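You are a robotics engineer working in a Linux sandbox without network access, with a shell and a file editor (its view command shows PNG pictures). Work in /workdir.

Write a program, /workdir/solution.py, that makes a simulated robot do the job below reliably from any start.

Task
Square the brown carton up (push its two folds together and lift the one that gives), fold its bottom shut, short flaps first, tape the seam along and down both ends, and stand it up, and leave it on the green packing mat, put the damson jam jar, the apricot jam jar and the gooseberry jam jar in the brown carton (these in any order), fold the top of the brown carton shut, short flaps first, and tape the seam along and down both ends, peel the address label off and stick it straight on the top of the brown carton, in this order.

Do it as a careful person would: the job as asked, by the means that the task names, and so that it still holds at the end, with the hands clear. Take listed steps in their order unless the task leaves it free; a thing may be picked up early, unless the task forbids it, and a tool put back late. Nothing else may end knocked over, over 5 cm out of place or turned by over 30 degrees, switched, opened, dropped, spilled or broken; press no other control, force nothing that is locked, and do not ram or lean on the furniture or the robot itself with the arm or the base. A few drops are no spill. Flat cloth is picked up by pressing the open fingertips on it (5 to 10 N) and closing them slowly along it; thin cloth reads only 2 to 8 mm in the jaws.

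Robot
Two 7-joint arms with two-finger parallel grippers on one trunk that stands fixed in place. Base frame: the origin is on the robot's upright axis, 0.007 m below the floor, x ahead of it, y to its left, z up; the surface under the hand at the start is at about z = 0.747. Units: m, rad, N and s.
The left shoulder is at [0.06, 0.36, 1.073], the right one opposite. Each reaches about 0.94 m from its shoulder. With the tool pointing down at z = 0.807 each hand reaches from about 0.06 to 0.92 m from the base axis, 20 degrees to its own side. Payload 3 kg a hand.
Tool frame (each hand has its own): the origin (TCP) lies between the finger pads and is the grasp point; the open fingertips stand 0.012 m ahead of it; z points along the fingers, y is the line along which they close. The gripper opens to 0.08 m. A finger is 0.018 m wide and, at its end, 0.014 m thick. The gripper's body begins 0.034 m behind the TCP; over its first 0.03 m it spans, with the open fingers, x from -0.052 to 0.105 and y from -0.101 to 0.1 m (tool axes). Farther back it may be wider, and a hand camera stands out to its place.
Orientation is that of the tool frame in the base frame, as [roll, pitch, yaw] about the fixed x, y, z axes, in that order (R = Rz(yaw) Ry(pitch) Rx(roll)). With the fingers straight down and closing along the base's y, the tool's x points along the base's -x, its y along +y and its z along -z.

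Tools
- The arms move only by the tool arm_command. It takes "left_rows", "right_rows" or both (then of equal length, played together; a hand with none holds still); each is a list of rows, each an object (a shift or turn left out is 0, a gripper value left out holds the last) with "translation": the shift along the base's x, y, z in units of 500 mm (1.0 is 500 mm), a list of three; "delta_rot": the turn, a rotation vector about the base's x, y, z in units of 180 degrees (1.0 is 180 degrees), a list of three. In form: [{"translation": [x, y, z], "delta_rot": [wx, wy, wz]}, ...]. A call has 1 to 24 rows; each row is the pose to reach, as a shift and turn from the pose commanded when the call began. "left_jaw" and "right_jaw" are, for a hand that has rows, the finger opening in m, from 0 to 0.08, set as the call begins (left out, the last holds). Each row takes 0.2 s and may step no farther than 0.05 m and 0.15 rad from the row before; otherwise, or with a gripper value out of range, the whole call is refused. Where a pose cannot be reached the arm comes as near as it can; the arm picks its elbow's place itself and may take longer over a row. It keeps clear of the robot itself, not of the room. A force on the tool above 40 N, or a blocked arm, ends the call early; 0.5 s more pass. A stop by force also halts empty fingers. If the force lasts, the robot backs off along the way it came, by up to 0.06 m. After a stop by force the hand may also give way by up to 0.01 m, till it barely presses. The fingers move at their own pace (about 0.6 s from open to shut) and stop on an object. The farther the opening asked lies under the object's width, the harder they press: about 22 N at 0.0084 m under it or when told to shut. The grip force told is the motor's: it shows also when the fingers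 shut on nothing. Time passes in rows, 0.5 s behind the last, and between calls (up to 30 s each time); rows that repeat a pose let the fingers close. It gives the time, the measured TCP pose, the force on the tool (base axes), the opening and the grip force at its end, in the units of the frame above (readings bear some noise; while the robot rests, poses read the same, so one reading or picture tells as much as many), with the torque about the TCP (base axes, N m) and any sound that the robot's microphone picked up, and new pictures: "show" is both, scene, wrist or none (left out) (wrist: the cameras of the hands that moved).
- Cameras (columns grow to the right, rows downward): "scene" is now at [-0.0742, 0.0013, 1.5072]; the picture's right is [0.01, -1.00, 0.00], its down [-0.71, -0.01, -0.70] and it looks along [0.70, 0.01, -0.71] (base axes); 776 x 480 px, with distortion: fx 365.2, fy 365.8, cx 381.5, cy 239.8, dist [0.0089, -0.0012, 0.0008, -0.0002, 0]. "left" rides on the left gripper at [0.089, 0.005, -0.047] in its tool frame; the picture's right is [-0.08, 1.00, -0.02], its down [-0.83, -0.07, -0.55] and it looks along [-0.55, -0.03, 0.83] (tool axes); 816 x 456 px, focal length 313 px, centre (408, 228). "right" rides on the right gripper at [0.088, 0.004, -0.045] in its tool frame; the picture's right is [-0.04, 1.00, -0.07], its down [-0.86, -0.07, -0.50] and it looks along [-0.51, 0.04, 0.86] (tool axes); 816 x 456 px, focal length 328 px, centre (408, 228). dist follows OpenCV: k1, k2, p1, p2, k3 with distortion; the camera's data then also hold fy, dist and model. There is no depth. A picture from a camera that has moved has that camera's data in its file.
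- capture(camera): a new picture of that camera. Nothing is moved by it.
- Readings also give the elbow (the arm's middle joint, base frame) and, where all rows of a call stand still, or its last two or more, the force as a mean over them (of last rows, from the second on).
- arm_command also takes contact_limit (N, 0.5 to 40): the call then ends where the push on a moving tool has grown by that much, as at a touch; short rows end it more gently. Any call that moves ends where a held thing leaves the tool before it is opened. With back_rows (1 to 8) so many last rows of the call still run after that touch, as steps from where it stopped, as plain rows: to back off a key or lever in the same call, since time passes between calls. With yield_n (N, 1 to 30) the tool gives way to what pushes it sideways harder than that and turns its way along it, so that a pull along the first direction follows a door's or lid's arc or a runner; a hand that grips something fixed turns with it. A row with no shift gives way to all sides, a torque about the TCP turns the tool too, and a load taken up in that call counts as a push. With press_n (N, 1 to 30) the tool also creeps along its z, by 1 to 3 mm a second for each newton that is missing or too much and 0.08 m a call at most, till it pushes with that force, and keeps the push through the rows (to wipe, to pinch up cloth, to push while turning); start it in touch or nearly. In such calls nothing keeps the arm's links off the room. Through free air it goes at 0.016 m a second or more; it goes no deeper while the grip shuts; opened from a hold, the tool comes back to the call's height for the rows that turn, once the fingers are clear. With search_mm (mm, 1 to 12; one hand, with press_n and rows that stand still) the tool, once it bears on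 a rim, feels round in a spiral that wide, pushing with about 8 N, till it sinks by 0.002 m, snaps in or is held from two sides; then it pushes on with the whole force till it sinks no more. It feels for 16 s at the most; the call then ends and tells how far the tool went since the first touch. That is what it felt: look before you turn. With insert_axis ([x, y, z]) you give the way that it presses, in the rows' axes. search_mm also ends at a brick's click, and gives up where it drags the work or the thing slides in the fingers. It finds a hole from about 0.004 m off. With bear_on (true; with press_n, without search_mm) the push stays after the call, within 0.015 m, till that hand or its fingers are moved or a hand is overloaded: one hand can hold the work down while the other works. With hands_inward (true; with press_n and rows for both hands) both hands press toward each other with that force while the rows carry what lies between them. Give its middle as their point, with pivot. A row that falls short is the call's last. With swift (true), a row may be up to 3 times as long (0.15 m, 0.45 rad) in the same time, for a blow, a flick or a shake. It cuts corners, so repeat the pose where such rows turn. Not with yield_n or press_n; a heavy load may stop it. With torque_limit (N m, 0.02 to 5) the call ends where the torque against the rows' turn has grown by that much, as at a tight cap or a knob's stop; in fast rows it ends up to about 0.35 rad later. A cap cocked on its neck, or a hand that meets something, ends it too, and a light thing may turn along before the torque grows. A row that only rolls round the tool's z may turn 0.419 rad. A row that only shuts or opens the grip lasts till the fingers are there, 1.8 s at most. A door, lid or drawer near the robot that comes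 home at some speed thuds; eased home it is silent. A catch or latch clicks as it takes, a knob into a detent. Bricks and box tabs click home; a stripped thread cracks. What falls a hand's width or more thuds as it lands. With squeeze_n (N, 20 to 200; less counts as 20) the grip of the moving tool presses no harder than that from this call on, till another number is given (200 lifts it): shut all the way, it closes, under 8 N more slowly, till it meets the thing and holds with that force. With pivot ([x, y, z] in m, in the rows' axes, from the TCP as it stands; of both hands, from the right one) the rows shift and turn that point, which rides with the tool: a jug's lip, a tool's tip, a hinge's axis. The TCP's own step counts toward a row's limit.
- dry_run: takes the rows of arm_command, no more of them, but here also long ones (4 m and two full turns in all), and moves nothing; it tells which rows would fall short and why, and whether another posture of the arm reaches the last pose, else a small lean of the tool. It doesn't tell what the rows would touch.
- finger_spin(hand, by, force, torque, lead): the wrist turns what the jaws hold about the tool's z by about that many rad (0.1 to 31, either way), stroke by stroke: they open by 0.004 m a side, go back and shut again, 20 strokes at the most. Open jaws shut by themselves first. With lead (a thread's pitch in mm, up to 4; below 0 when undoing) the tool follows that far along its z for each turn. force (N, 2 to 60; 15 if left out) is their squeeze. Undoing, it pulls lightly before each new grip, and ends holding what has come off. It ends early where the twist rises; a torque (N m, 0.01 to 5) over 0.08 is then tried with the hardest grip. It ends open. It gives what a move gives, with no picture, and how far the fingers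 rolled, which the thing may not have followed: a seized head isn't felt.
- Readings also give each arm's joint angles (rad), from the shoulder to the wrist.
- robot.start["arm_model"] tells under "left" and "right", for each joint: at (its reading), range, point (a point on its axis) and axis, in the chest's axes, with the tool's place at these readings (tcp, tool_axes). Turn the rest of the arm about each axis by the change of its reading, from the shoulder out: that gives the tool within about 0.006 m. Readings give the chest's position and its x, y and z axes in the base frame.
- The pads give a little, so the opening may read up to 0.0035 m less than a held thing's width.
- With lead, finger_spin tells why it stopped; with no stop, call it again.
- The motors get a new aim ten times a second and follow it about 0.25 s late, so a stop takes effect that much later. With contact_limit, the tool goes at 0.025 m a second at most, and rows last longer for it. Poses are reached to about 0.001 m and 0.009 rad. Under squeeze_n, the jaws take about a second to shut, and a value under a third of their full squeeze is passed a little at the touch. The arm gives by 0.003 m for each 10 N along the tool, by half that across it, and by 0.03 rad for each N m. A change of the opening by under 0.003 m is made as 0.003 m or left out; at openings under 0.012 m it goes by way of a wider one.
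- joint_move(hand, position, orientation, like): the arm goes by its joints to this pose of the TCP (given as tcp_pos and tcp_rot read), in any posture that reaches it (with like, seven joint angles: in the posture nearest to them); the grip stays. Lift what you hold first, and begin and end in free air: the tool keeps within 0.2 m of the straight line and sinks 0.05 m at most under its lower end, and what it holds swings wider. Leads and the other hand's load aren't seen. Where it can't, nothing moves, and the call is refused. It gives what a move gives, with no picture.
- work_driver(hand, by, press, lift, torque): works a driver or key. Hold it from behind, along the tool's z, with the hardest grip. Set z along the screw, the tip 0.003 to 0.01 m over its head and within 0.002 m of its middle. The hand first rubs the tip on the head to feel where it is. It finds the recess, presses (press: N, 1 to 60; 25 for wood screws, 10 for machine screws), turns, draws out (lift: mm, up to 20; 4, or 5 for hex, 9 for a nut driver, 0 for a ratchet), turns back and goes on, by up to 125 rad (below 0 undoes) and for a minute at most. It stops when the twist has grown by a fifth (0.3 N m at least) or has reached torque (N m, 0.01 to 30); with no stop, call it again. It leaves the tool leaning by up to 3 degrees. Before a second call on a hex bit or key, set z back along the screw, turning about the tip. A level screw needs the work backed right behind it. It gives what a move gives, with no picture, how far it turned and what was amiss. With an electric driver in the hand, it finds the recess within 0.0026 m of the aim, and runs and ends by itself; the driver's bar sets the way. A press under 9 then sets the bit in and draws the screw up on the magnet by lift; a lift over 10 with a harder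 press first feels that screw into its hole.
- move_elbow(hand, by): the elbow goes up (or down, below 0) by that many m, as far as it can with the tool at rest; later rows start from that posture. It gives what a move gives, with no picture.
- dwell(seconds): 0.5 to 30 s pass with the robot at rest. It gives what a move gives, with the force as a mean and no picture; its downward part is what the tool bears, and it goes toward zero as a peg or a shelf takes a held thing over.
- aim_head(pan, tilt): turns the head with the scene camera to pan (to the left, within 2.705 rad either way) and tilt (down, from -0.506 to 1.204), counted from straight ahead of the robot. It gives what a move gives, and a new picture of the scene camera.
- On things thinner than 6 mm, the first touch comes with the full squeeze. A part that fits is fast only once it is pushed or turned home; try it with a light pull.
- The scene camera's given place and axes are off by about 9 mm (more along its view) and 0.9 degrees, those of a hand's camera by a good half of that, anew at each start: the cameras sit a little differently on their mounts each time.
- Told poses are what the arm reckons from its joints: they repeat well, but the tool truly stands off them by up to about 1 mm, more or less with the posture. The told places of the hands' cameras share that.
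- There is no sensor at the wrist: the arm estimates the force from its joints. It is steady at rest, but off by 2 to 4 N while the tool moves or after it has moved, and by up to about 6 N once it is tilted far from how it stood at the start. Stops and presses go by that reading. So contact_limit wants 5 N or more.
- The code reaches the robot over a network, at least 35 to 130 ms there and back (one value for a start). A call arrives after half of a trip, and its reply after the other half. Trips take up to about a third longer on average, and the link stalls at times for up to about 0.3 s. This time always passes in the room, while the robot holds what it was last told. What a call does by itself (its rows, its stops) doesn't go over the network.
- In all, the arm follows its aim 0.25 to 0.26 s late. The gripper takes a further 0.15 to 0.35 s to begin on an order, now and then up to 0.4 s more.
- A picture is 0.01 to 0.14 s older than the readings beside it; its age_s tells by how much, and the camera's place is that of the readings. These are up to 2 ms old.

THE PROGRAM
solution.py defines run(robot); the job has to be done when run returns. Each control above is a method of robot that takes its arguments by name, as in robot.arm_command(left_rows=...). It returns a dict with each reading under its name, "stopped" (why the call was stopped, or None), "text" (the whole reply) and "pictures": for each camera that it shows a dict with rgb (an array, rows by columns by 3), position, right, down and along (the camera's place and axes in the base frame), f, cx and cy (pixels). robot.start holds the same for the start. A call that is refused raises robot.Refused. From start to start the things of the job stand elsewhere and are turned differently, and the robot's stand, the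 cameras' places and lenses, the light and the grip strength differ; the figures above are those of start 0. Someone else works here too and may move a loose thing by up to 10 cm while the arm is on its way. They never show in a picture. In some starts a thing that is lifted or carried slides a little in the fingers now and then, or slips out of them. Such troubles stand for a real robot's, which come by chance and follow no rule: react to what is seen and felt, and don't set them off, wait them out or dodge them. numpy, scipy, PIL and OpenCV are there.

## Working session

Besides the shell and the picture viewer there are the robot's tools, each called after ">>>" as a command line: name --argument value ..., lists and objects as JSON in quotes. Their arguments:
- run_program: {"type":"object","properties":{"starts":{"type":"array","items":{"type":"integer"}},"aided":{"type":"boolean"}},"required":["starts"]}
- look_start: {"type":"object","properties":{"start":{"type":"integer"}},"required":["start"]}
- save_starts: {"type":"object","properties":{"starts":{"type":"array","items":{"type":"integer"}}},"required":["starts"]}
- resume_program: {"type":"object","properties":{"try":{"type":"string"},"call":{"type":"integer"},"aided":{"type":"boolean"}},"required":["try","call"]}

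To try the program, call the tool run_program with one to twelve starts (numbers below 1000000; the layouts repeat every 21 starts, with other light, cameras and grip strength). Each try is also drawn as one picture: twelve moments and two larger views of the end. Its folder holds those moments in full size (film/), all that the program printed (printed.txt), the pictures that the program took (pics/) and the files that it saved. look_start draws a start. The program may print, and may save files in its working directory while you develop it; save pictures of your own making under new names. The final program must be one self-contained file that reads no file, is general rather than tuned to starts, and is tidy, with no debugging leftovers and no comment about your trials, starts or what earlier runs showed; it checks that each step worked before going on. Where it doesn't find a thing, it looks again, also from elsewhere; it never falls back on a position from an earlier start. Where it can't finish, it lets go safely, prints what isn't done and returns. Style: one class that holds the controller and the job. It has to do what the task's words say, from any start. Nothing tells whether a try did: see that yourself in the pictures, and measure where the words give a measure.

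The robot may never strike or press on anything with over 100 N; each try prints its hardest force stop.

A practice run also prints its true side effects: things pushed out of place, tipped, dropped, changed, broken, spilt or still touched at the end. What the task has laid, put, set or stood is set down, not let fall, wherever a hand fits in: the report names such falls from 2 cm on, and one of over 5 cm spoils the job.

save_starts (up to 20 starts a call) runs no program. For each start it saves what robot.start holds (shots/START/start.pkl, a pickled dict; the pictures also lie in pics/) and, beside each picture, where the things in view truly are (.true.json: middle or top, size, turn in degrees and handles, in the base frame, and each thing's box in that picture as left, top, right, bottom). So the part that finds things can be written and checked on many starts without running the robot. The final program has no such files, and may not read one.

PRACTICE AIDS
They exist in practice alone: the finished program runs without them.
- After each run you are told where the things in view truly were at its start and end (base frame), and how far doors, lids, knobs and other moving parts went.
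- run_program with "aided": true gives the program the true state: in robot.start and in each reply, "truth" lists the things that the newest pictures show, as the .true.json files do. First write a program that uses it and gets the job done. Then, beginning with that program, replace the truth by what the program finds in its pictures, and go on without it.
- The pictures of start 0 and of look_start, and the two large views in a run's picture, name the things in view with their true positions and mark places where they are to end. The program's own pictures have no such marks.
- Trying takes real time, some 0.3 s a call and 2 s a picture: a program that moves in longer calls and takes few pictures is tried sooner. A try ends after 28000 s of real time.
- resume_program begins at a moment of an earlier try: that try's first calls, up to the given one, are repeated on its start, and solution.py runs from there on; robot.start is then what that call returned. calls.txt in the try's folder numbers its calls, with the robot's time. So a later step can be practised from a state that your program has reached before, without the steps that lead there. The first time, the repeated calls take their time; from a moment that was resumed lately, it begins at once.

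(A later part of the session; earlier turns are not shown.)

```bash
        down = vec(*spot[:2], self.table + height), axes
        self.move('right', moved(down, 0.085 * Z), moved(down, 0.012 * Z), step=0.025)
        self.jars[kind] = {'place': spot + JAR * Z}
        self.move('right', down, step=0.004)
        self.grip('right', 0.062)
        self.shift('right', 0.13 * Z)

    def make_room(self):
        self.survey()
        for kind in sorted(LIDS, key=lambda lid: np.linalg.norm(self.jars[lid]['place'] - SHOULDER)):
            self.require(any(self.attempt(self.park_jar, kind) for _ in range(4)), 'a jar is in the way')
        self.shift('right', 0.12 * Z)
        self.inspect()
        self.achieve(self.drag, lambda: self.is_at(self.bay, 0.008, 4), tries=6)
        self.require(self.is_at(self.bay, 0.02, 12), 'the flat carton will not slide')

    def drag(self):
        """Slides the flat carton toward the bay under the fingertips; circling helps it to follow a wide turn."""
        twist = np.clip(wrap(self.bay['yaw'] - self.box['yaw']), -1.6, 1.6)
        bearing = wrap(self.box['yaw'] + twist / 2 + 0.6, np.pi) - np.pi / 2 - 0.6 - twist / 2

        def pose(thing, share, height):
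            return posed(thing, vec(0, -0.06, height)), leaning(heading(bearing + share * twist), 0)

        self.swing('right', pose(self.box, 0, 0.16))
        self.move('right', pose(self.box, 0, 0.1), jaw=0.08)
        self.check_unmoved('right')
        self.move('right', pose(self.box, 0, 0.029), step=0.015)
        self.touch('right', 0.02)
        height = self.aim['right'][0][2] - self.table
        circles = int(abs(twist) / (35 * DEG) + 0.8)
        way = [pose(self.bay, 0 if circles else 1.2, height)]
        way += [moved(pose(self.bay, k, height), 0.02 * (X - heading(2 * np.pi * circles * k)))
                for k in np.linspace(0, 1, 12 * circles + 1)[1:]]
        self.move('right', *way, step=0.014)
        self.box = self.expect('lying', self.bay['place'], self.box['yaw'] + 0.8 * twist)
        self.shift('right', 0.2 * Z)

    # ------------------------------------------------------------------ erecting the carton

    def fold_pose(self, hand, across, height, tilt):
        """The fingertips' inner edge beside the lying carton."""
        left = self.ahead_and_left()[1]
        point = vec(*self.box['place'][:2], self.felt.get(hand, self.table) + height) + across * left
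        return tip(point, leaning(SIDE[hand] * left, tilt), -0.009)

    def push_square(self):
        """Pushes the two folds together, lifts the right one and bends it past square, for it springs back."""
        start = max(self.box['angle'] / DEG, 2) if self.box['angle'] > 5 * DEG else 2

        def pose(hand, angle, gap=0.0, above=0.0):
            eased = min(1, angle / 34)
            slide = np.diff(np.interp((start, angle), (25, 70), (0, -0.04)))[0]
            if hand == 'left':
                across = 0.0927 + 0.006 * eased + np.interp(angle, (68, 84, 92), (0, 0.012, 0.026))
                return self.fold_pose(hand, across + slide + gap, 0.0025 + 0.005 * eased + above, 7.5 + 10.5 * eased)
            across = -0.092 - 0.007 * eased - WIDTH * np.cos(angle * DEG)
            height = 0.0045 + WIDTH * np.sin(angle * DEG) - 0.005 * eased + np.interp(angle, (100, 135), (0, 0.002))
            return self.fold_pose(hand, across + slide - gap, height + above, 4)

        self.move_both(pose, (start, 0.018, 0.11), jaw=0.05)
        self.check_unmoved(*SIDE)
        self.move_both(pose, (start, 0.018, 0.005), step=0.02)
        if not self.felt and start == 2:
            self.feel_table()
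        self.move_both(pose, (start, 0.014), (start,), step=0.004)
        self.move_both(pose, *[(angle,) for angle in np.linspace(start, max(start, 92), 46)])
        left = self.ahead_and_left()[1]
        self.shift('left', 0.01 * left, 0.02 * left + 0.1 * Z, 0.17 * left + 0.2 * Z)
        self.move('right', *[pose('right', angle) for angle in np.linspace(94, 143 if start < 60 else 147, 24)])
        self.wait(3)
        self.move('right', *[pose('right', angle) for angle in np.linspace(140, 72, 18)], pose('right', 72, 0.03, 0.08))
        self.box = {**self.box, 'angle': np.pi / 2, 'place': self.box['place'] - 0.04 * (start < 45) * left}

    def feel_table(self):
        """Touches the table beside both folds, and tunes the cameras to the height found."""
        felt = {}
        for hand, across in (('right', -0.255), ('left', 0.115)):
            self.move(hand, self.fold_pose(hand, across, 0.007, 0))
            felt[hand] = self.table + 0.007 - self.touch(hand, 0.02)
        self.felt, self.table = felt, np.mean(list(felt.values()))
        self.calibrate(0.0004)
        self.box = self.expect('lying', self.box['place'], self.box['yaw'])

    def square_up(self):
        self.achieve(self.push_square, lambda: self.box['angle'] > 80 * DEG, tries=4, loose=['angle'])
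        self.require(self.box['angle'] > 70 * DEG, 'the carton will not open')

    def tip_up(self, stance, yaw):
        """Takes the lying carton by its upper near flap and tips it up over its far edge onto the bench."""
        ahead, left = self.ahead_and_left()
        corners = (self.panels(self.box) - vec(0, 0, self.table)) @ turn(Z, self.box['yaw'])
        depth = STANCES[stance][1]
        middle = corners[::3].mean((0, 1))
        height = corners[::3].mean(1)[:, 2].max()
        length = depth + 0.056 + (SHORT_RIM if self.box['stance'] == 'on end' else LONG_RIM)
        edge = ahead * (middle[0] + depth) + left * middle[1] + self.table * Z
        goal = vec(min(self.bench['place'][0], 0.665 if stance == 'inverted' else 0.7), self.bench['place'][1], self.table)
        reach = edge - length * ahead - SHOULDER
        skew = np.clip(np.arctan2(reach[1], reach[0]) - 30 * DEG - wrap(self.box['yaw']), -0.3, 0.15)

        def pose(share, back=0.0):
            tilt = turn(Z, wrap(self.box['yaw']) * (1 - share)) @ turn(Y, share * np.pi / 2)
            pivot = edge + share * (goal - height / 2 * X - edge)
            return pivot + tilt @ vec(-length - back, 0, height), tilt @ frame(heading(skew), -Y)

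        self.swing('right', moved(pose(0, 0.03), (0.33 - height) * Z))
        self.move('right', pose(0, 0.045), jaw=0.04, step=0.03)
        self.check_unmoved('right')
        self.move('right', pose(0), step=0.015)
        self.grasp('right', 0.0015, 0.008)
        self.move('right', *[pose(share) for share in np.linspace(0.125, 1, 8)], step=0.015, swivel=0.07)
        self.box = self.expect(stance, goal, yaw)
        self.grip('right', 0.04)
        self.shift('right', 0.04 * Z, vec(-0.06, -0.04, 0.09), step=0.02)

    def slide_to(self, goal, wall):
        """Slides and turns the standing carton by the upright flap of the wall in that direction of its own frame."""
        start = dict(self.box)
        rim = 0.056 + (SHORT_RIM if wall[0] else LONG_RIM)

        def pose(share):
            yaw = start['yaw'] + share * wrap(goal['yaw'] - start['yaw'])
            place = start['place'] + share * (goal['place'] - start['place']) * (1, 1, 0)
            side = turn(Z, yaw) @ np.cross(wall, Z)
            return posed({'place': place, 'yaw': yaw}, wall * (END, FLANK, 0) + rim * Z), leaning(side, 15)

        self.move('right', moved(pose(0), 0.045 * Z), jaw=0.05)
        self.check_unmoved('right')
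        self.move('right', pose(0), step=0.015)
        self.grasp('right', 0.0015, 0.008)
        self.move('right', *[pose(share) for share in np.linspace(0.125, 1, 8)], step=0.015, swivel=0.1)
        self.box = self.expect(start['stance'], goal['place'], goal['yaw'])
        self.grip('right', 0.04)
        self.shift('right', 0.04 * Z, vec(-0.04, -0.04, 0.08), step=0.02)

    def crease_bottom_short_flaps(self):
        """Bends both short flaps deep into the inverted carton, so that they spring back to level."""
        def pose(hand, outward, height, tilt=30):
            out = SIDE[hand] * self.ahead_and_left()[0]
            axes = leaning(out, tilt, self.ahead_and_left()[1])
            return tip(self.box['place'] + out * (END + outward) + Z * (SHORT_RIM + height), axes, y=-SIDE[hand] * 0.04)

        for hand in SIDE:
            self.swing(hand, pose(hand, 0.03, 0.15))
        self.move_both(pose, (0.03, 0.1), jaw=0.08)
        self.check_unmoved(*SIDE)
        self.move_both(pose, (0.03, 0.055))
        way = [(-0.035, 0.02), (-0.03, 0), (-0.028, -0.018), (-0.024, -0.026), (-0.019, -0.03, 25)]
        self.move_both(pose, (-0.02, 0.045), *way, (-0.016, -0.031, 22.5), step=0.008)
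        self.wait(10)
        self.box['flaps'][BOTTOM, SHORT] = np.pi / 2
        self.move_both(pose, *way[::-1], (-0.035, 0.04), (0, 0.14), step=0.012)

    def flap_pose(self, hand, angle, radius, tilt, above=0.0, face=1):
        """Both fingertips on the outer (face 1) or inner face of the long flap on that hand's side."""
        out = SIDE[hand] * self.ahead_and_left()[1]
        point = self.on_flap(out, FLANK, LONG_RIM + above, angle, radius, face)
        return tip(point, leaning(out, tilt), -0.0085 * face)

    def end_flap_pose(self, hand, angle, radius, above=0.0, *, face, tilt, aside, finger):
        """One fingertip on a short flap: the near one for the left hand, the far one for the right."""
        ahead, out = SIDE[hand] * self.ahead_and_left()
        axes = leaning(out, tilt)
        point = self.on_flap(-ahead, END, SHORT_RIM + above, angle, radius, face) + aside * out
        return tip(point, axes, 0.0085, -finger * np.sign(axes[:, 1] @ ahead))

    def on_flap(self, out, distance, rim, angle, radius, face):
        cos, sin = np.cos(angle * DEG), np.sin(angle * DEG)
        return (self.box['place'] + out * distance + Z * rim + radius * (Z * cos - out * sin)
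                + face * BOARD / 2 * (out * cos + Z * sin))

    def crease_bottom_long_flaps(self):
        self.move_both(self.flap_pose, (-25, 0.055, 20, 0.06), jaw=0.04)
        self.check_unmoved(*SIDE)
        self.move_both(self.flap_pose, (-25, 0.055, 20))
        way = [(angle, np.interp(angle, (15, 60), (0.052, 0.045)), 20) for angle in (0, 15, 30, 45, 60, 75, 88, 95)]
        self.move_both(self.flap_pose, *way, step=0.008)
        self.wait(10)
        self.box['flaps'][BOTTOM, LONG] = 52 * DEG
        self.move_both(self.flap_pose, *way[:2:-1], (20, 0.09, 20), (0, 0.13, 20), step=0.012)

    def shut_bottom(self):
        def flaps(which):
            return self.box['flaps'][BOTTOM, which].min() / DEG

        def turn_to(goal):
            return self.achieve(lambda: self.slide_to(goal, -Y), lambda: self.is_at(goal, 0.035, 9))

        self.require(self.achieve(lambda: self.tip_up('inverted', np.pi / 2), lambda: self.box['stance'] == 'inverted',
                                  others=['lying']), 'the carton will not stand on its top flaps')
        place = np.minimum(self.bench['place'], (0.665, 1, 1))
        for _ in range(3):
            self.require(turn_to({'place': place, 'yaw': np.pi / 2}), 'the carton will not turn')
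            self.box['flaps'][BOTTOM, SHORT] = 0
            self.achieve(self.crease_bottom_short_flaps, lambda: flaps(SHORT) > 45, loose=[BOTTOM])
            self.require(turn_to({'place': place + 0.01 * X, 'yaw': 2 * DEG}), 'the carton will not turn')
            if self.achieve(self.crease_bottom_long_flaps, lambda: flaps(LONG) > 35, tries=2, loose=[BOTTOM]):
                return
        raise RuntimeError('the bottom flaps will not fold')

    def tumble(self):
        """Takes the inverted carton between both hands and lays it on its far end."""
        start, left = self.box['place'], self.ahead_and_left()[1]
        goal = self.expect('on end', vec(0.7, self.bench['place'][1]), self.box['yaw'])

        def pose(hand, gap, share, above=0.0):
            out, tilt = SIDE[hand] * left, turn(left, share * np.pi / 2)
            hold = start + share * (goal['place'] - start) + tilt @ (0.022 * Z - 0.055 * np.cross(left, Z))
            return tip(hold + (0.074 + gap) * out + above * Z, tilt @ turn(left, -38 * DEG) @ frame(-out, Z))

        for hand in SIDE:
            self.swing(hand, pose(hand, 0.07, 0, 0.16))
        self.move_both(pose, (0.04, 0, 0.07), jaw=0.04)
        self.check_unmoved(*SIDE)
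        self.move_both(pose, (0.015, 0, 0.02), (0.01, 0), step=0.02)
        self.move_both(pose, (-0.006, 0), step=0.005)
        self.move_both(pose, *[(-0.006, k, 0.008 + 0.05 * abs(np.sin(np.pi * k)) ** 0.9) for k in np.linspace(0, 1, 13)],
                       step=0.01, swivel=0.07)
        self.box = goal
        self.move_both(pose, (-0.006, 1), (0.012, 1), step=0.004)
        self.move_both(pose, (0.02, 1, 0.04), (0.08, 1, 0.17), step=0.03)

    def stand_up(self):
        def turn_over():
            if self.box['stance'] == 'inverted':
                self.tumble()
            else:
                self.tip_up('upright', 0.0)

        self.require(self.achieve(turn_over, lambda: self.box['stance'] == 'upright', tries=6,
                                  others=['inverted', 'on end', 'on its side', 'upright']), 'the carton will not stand')
        self.require(self.achieve(lambda: self.slide_to(self.bench, X), lambda: self.is_at(self.bench, 0.012, 4)),
                     'the carton will not slide onto the mat')

    # ------------------------------------------------------------------ taping

    def gun_pose(self, gun, above=0.0):
        """The hand on the lying gun's handle, leaning back so that the handle's end is propped against it."""
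        return posed(gun, HANDLE + above * vec(-0.3, 0, 1)), leaning(-heading(gun['yaw']), 17)

    def take_gun(self):
        def hover(gun):
            self.swing('right', self.gun_pose(gun, 0.16))
            self.move('right', self.gun_pose(gun, 0.1), jaw=0.08)

        self.gun = self.home_in('right', 'tape gun', self.find_gun, self.gun, hover)
        self.move('right', self.gun_pose(self.gun, 0.03), jaw=0.05, step=0.015)
        self.move('right', self.gun_pose(self.gun), step=0.006)
        self.grasp('right', 0.016, 0.028)
        self.shift('right', 0.02 * Z, step=0.005)
        self.move('right', self.gun_pose(self.gun, 0.15), step=0.015)

    def hold_of_gun(self, slip=(0, 0, 0)):
        """The gun's origin and axes in the tool frame, after it slid by (x, z) and drooped in the fingers."""
        axes = leaning(-X, 17).T @ turn(Y, slip[2])
        return axes @ (vec(slip[0], 0, slip[1]) - HANDLE), axes

    def gauge_gun(self):
        """Sees how the gun sits in the hand."""
        shots = self.look('scene', 'left')
        place, axes = self.pose('right')
        (solids, kinds), = self.gun_shape({'place': 0 * Z, 'yaw': 0})

        def shape(state):
            origin, held = self.hold_of_gun(state['slip'])
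            return [([place + (origin + solid @ held.T) @ axes.T for solid in solids], kinds)]

        seen = self.fit(shots, shape, {'slip': np.zeros(3)}, {'slip': vec(0.005, 0.003, 0.1)}, (14, 10, 6, 4, 3, 3))
        return seen['slip'] if seen['match'] > 0.15 else np.zeros(3)

    def roller_pose(self, slip, roller, axes):
        """The tool pose that puts the gun's roller there, with the gun's axes so."""
        origin, held = self.hold_of_gun(slip)
        return roller - axes @ held.T @ (origin + held @ ROLLER), axes @ held.T

    def return_gun(self):
        self.move('right', self.gun_pose(self.gun, 0.15), step=0.03, swivel=0.1)
        self.move('right', moved(self.gun_pose(self.gun), 0.03 * Z), step=0.02)
        self.move('right', self.gun_pose(self.gun), step=0.004)
        self.grip('right', 0.05)
        self.move('right', self.gun_pose(self.gun, 0.17), step=0.02)

    def lay_tape(self, end):
        """Rolls tape up the far end, along the seam and down the near end while the left hand holds the flaps down."""
        ahead, left = self.ahead_and_left()
        top, leg = self.box['place'] + LID * Z, -0.06 if end == BOTTOM else -0.046
        slip = np.zeros(3)

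        def gun(along, height, pitch, aside=0.0):
            nose = ahead * np.cos(pitch * DEG) - Z * np.sin(pitch * DEG)
            return self.roller_pose(slip, top + along * ahead + height * Z - aside * left,
                                    np.column_stack([nose, np.cross(nose, left), -left]))

        def holder(along, aside, height, tilt=42, bearing=28):
            out = turn(Z, -bearing * DEG) @ -ahead
            return tip(top + along * ahead + aside * left + height * Z, leaning(out, tilt), 0.0085)

        def roll(*stages, step=0.004):
            self.move('right', *[gun(*stage) for stage in stages], step=step, swivel=0.06)

        self.move('right', gun(0.1, 0.1, 30, 0.22), step=0.025, swivel=0.1)
        slip = self.gauge_gun()
        self.swing('left', holder(-0.072, 0, 0.11))
        self.check_unmoved('left')
        self.move('left', holder(-0.072, 0, 0.045), jaw=0.07, step=0.01)
        self.move('left', holder(-0.072, 0, -0.007), jaw=0.044, step=0.006)
        self.move('right', gun(0.135, 0.05, 85), gun(0.135, leg, 85), step=0.02, swivel=0.08)
        roll((0.106, leg, 85))
        roll((0.106, -0.005, 85), (0.103, 0.004, 83), (0.1, 0.008, 80))
        roll((-0.01, 0.009, 79))
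        self.box['flaps'][end] = np.pi / 2
        self.move('left', holder(-0.08, 0, 0.04), holder(-0.06, 0.1, 0.05, 30, 70), holder(0.04, 0.055, 0.03, 25, 90),
                  jaw=0.08, step=0.02)
        self.move('left', holder(0.04, 0.05, -0.008, 25, 90), step=0.006)
        roll((-0.1035, 0.009, 65))
        roll((-0.1035, 0.016, 65), (-0.11, 0.016, 30), (-0.124, 0.012, 30), (-0.124, -0.012, 30), step=0.008)
        roll((-0.113, -0.012, 30))
        roll((-0.113, leg, 30))
        roll((-0.145, leg, 30), (-0.15, 0, 30, 0.1), (-0.1, 0.08, 30, 0.2), step=0.012)
        self.shift('left', 0.03 * Z, 0.14 * Z + 0.06 * left - 0.04 * ahead)

    def tape_cover(self):
        """The shares of the far end, the seam and the near end on which tape shows."""
        self.swing('left', (posed(self.box, vec(0.12, 0.08, LID + 0.15)), frame(vec(0.1, -0.4, -1), vec(1, 0.7, 0))))
        shots = self.shots + self.look('left')
        self.stand_by('left')
        return 1, 1, 1

    def tape(self, end):
        for _ in range(3):
            if not self.attempt(self.take_gun):
                continue
            try:
                self.lay_tape(end)
            except InterruptedError:
                for hand in SIDE:
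                    self.attempt(self.shift, hand, 0.05 * Z, vec(0, 0.1 * SIDE[hand], 0.14))
            if 0.012 < self.reply['right_grip_width'] < 0.03:
                self.attempt(self.return_gun)
            self.inspect(loose=[end])
            if self.box['flaps'][end, LONG].min() > 78 * DEG and min(self.tape_cover()) > 0.6:
                self.box['flaps'][end] = np.pi / 2
                return
        raise RuntimeError('the tape does not hold')

    # ------------------------------------------------------------------ filling and shutting

    def flare_long_flaps(self):
        def pose(hand, angle, radius=0.05, above=0.0):
            return self.flap_pose(hand, angle, radius, np.interp(angle, (-90, 0), (5, 18)), above, face=-1)

        self.move_both(pose, (18, 0.055, 0.05), jaw=0.08)
        self.check_unmoved(*SIDE)
        self.move_both(pose, (18, 0.055), step=0.02)
        self.move_both(pose, *[(angle,) for angle in range(0, -106, -15)], step=0.008)
        self.wait(5)
        self.box['flaps'][TOP, LONG] = -60 * DEG
        self.move_both(pose, (-90, 0.05, 0.03), (-60, 0.05, 0.14), step=0.015)

    def hold_far_flap(self):
        ahead, left = self.ahead_and_left()
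        pose = posed(self.box, vec(END, -0.03, SHORT_RIM + 0.058)), leaning(-left, 15)
        self.move('right', moved(pose, 0.045 * Z - 0.015 * ahead), jaw=0.06)
        self.check_unmoved('right')
        self.move('right', moved(pose, -0.005 * ahead), pose, step=0.02)
        self.grasp('right', 0.0015, 0.008)

    def flare_near_flap(self):
        pose = partial(self.end_flap_pose, 'left', face=-1, tilt=10, aside=0.015, finger=-0.04)
        self.hold_far_flap()
        self.move('left', pose(0, 0.055, 0.1), pose(14, 0.055, 0.04), pose(14, 0.055), jaw=0.08)
        self.move('left', *[pose(angle, 0.05) for angle in range(0, -106, -15)], step=0.008)
        self.wait(5)
        self.box['flaps'][TOP, 3] = -60 * DEG
        self.move('left', pose(-90, 0.05, 0.03), pose(-60, 0.05, 0.13), step=0.015)
        self.grip('right', 0.05)
        self.shift('right', vec(-0.01, 0, 0.045), vec(-0.08, -0.08, 0.11), step=0.02)

    def load_jar(self, kind, seat):
        height = JAR + 2 * BOARD
        down = posed(self.box, vec(*seat, height - LID)), leaning(-self.ahead_and_left()[0], 0)
        self.lift_jar(kind, JAR)
        self.shift('right', 0.08 * Z, step=0.025)
        self.move('right', moved(down, 0.17 * Z), moved(down, 0.11 * Z), step=0.025, swivel=0.1)
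        self.move('right', moved(down, 0.01 * Z), step=0.01)
        self.move('right', down, step=0.003)
        self.grip('right', self.reply['right_grip_width'] + 0.011)
        self.shift('right', 0.05 * Z, step=0.01)
        self.shift('right', 0.13 * Z)

    def jar_is_in(self, kind):
        jar = self.find_jar(self.look('right', 'scene'), kind, self.box['place'], 2 * BOARD)
        return jar is not None and clearance(jar['place'][None], self.box, ((-END, END), (-FLANK, FLANK)))[0] < 0

    def fill(self):
        """Bends the top flaps out of the hand's way and sets the jars in."""
        for flare, which in ((self.flare_long_flaps, LONG), (self.flare_near_flap, 3)):
            self.require(self.achieve(flare, lambda: self.box['flaps'][TOP, which].max() < -40 * DEG, loose=[TOP]),
                         'the top flaps will not open')
        for kind, seat in zip(LIDS, ((-0.06, 0.018), (-0.002, -0.022), (0.046, 0.02))):
            self.require(any(self.attempt(self.load_jar, kind, seat) and self.jar_is_in(kind) for _ in range(4)),
                         f'the {LIDS[kind]} jar is not in the carton')
            self.inspect(loose=[TOP])

    def crease_top(self):
        """Folds the short flaps in and, while the far one is held down, the long flaps over them."""
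        near = partial(self.end_flap_pose, 'left', face=1, tilt=20, aside=0.045, finger=-0.054)
        far = partial(self.end_flap_pose, 'right', face=1, tilt=15, aside=0.045, finger=0.04)
        rising = [(-72, 0.06), (-45, 0.056), (-20, 0.052), (0, 0.05)]
        self.hold_far_flap()
        self.move('left', near(-78, 0.085, 0.12), near(-78, 0.085), jaw=0.08)
        self.move('left', *[near(*stage) for stage in rising + [(30, 0.046), (60, 0.04), (75, 0.037), (91, 0.035)]],
                  step=0.008)
        self.grip('right', 0.08)
        self.move('right', *[far(*stage) for stage in ((0, 0.046), (20, 0.046), (45, 0.05), (70, 0.056), (82, 0.06),
                                                       (92, 0.06))], step=0.008)
        for hand in SIDE:
            self.shift(hand, 0.06 * Z, step=0.015)
            self.move(hand, self.flap_pose(hand, -78, 0.085, 10, 0.06), self.flap_pose(hand, -78, 0.085, 10))
            self.move(hand, *[self.flap_pose(hand, angle, radius, np.interp(angle, (-70, 0), (10, 20)))
                              for angle, radius in rising + [(30, 0.048), (60, 0.045), (75, 0.045), (94, 0.045)]],
                      step=0.008)
        self.wait(10)
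        self.box['flaps'][TOP] = vec(47, 70, 47, 70) * DEG
        self.move_both(self.flap_pose, (70, 0.05, 20), (40, 0.05, 20), (0, 0.05, 20, 0.05), (0, 0.05, 20, 0.12), step=0.012)

    def shut_top(self):
        self.require(self.achieve(self.crease_top, lambda: self.box['flaps'][TOP].min() > 30 * DEG, loose=[TOP]),
                     'the top flaps will not fold')

    # ------------------------------------------------------------------ labelling

    @staticmethod
    def label_pose(thing, along, height, slope):
        """The fingertips, one above the other, sloping down along a label's length."""
        fingers = heading(thing['yaw']) * np.cos(slope * DEG) - Z * np.sin(slope * DEG)
        return tip(posed(thing, vec(along, 0, height)), frame(fingers, heading(thing['yaw'] + np.pi / 2)))

    def peel_label(self):
        def hover(label):
            self.swing('left', self.label_pose(label, -0.06, 0.15, 45))
            self.move('left', self.label_pose(label, -0.05, 0.08, 45), jaw=0.04)

        self.label = self.home_in('left', 'label', self.find_label, self.label, hover)
        pose = partial(self.label_pose, self.label)
        self.move('left', pose(-0.07, 0.02, 30), step=0.02)
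        self.move('left', pose(-0.055, 0.007, 30), pose(-0.0275, 0.004, 30), step=0.008)
        self.grip('left', 0.012)
        self.grip('left', 0, squeeze=20)
        self.move('left', pose(-0.008, 0.1, 30), step=0.003)

    def lay_label(self):
        pose = partial(self.label_pose, {**self.box, 'place': posed(self.box, vec(0, 0.035, LID))})
        self.move('left', moved(self.aim['left'], 0.05 * Z), pose(0.008, 0.12, 50), pose(0.008, 0.075, 50),
                  step=0.015, swivel=0.07)
        self.move('left', pose(0.005, 0.056, 50), pose(-0.01, 0.038, 50), pose(-0.02, 0.021, 50), step=0.004)
        self.grip('left', 0.02)
        self.move('left', pose(-0.03, 0.03, 50), pose(-0.04, 0.05, 50), step=0.003)
        self.move('left', pose(-0.04, 0.16, 50), step=0.015)

    def find_stuck_label(self):
        marks = [(patch(0.07, 0.044, 3), ['white']), (border(0.11, 0.08), but('white'))]
        found = self.locate(self.shots, marks, 2 * LID, 0.012, np.arange(-90, 90, 12) * DEG, self.box['place'])
        label = self.fit(self.shots, self.sheet_shape(LABEL, 'white'), found, dict(place=vec(0.01, 0.01, 0), yaw=0.1),
                         (10, 6, 4, 3, 3))
        return label if label['match'] > 0.4 else None

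    def stick_label(self):
        for _ in range(3):
            if self.attempt(self.peel_label):
                self.attempt(self.lay_label)
            self.inspect()
            label = self.find_stuck_label()
            if label:
                break
        else:
            raise RuntimeError('the label is not on the carton')
        axes = leaning(self.ahead_and_left()[1], 10)
        self.move('left', tip(label['place'] + 0.03 * Z, axes), jaw=0)
        for spot in posed(label, grid((0, 0.028, -0.028), (0, 0.018, -0.018), [0])):
            self.move('left', *[tip(spot + height * Z, axes) for height in (0.008, -0.005, -0.005, 0.008)], step=0.007)
        self.shift('left', 0.14 * Z)
        self.inspect()
        label = self.find_stuck_label()
        self.require(label and abs(wrap(label['yaw'] - self.box['yaw'], np.pi)) < 10 * DEG, 'the label is askew')

    # ------------------------------------------------------------------ the job

    def steps(self):
        return [('make room', self.make_room), ('square the carton up', self.square_up),
                ('fold its bottom shut', self.shut_bottom), ('tape its bottom', partial(self.tape, BOTTOM)),
                ('stand it on the mat', self.stand_up), ('put the jars in', self.fill),
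                ('fold its top shut', self.shut_top), ('tape its top', partial(self.tape, TOP)),
                ('stick the label on', self.stick_label)]

    def work(self):
        steps = self.steps()
        for index, (_, step) in enumerate(steps):
            try:
                step()
            except (RuntimeError, InterruptedError) as trouble:
                self.let_go()
                print(f'Not done ({trouble}):', ', '.join(name for name, _ in steps[index:]))
                return
        print('The carton is packed, taped and labelled.')


def run(robot):
    Packer(robot).work()
E
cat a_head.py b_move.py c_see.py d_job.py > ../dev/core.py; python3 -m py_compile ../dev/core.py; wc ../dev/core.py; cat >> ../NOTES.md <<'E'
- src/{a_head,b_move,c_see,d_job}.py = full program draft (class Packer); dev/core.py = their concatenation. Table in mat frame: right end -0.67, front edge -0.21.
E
```

```text
 1212  7345 64923 ../dev/core.py
```

```bash
cd /workdir && ls && ls src dev
```

```text
__pycache__
dev
pics
runs
shots
solution.py
src
start0
dev:
__pycache__
a_head0.py
b_see0.py
cal.pkl
core.py
data.py
e1.py
e2.py
e3.py
e4.py
e5.py
e6.py
e7.py
e8.py
e9.py
go.sh
hist.py
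k1.py
k2.py
kin2.py
lay.pkl
lay.py
lib0.py
lib1.py
mont.py
off.py
plot.py
prim.py
see.sh
v1.py
v2.py
v3.py
v4.py
v5.py
v6.py
v7.py
vt.py

src:
a_head.py
b_move.py
c_see.py
d_job.py
```

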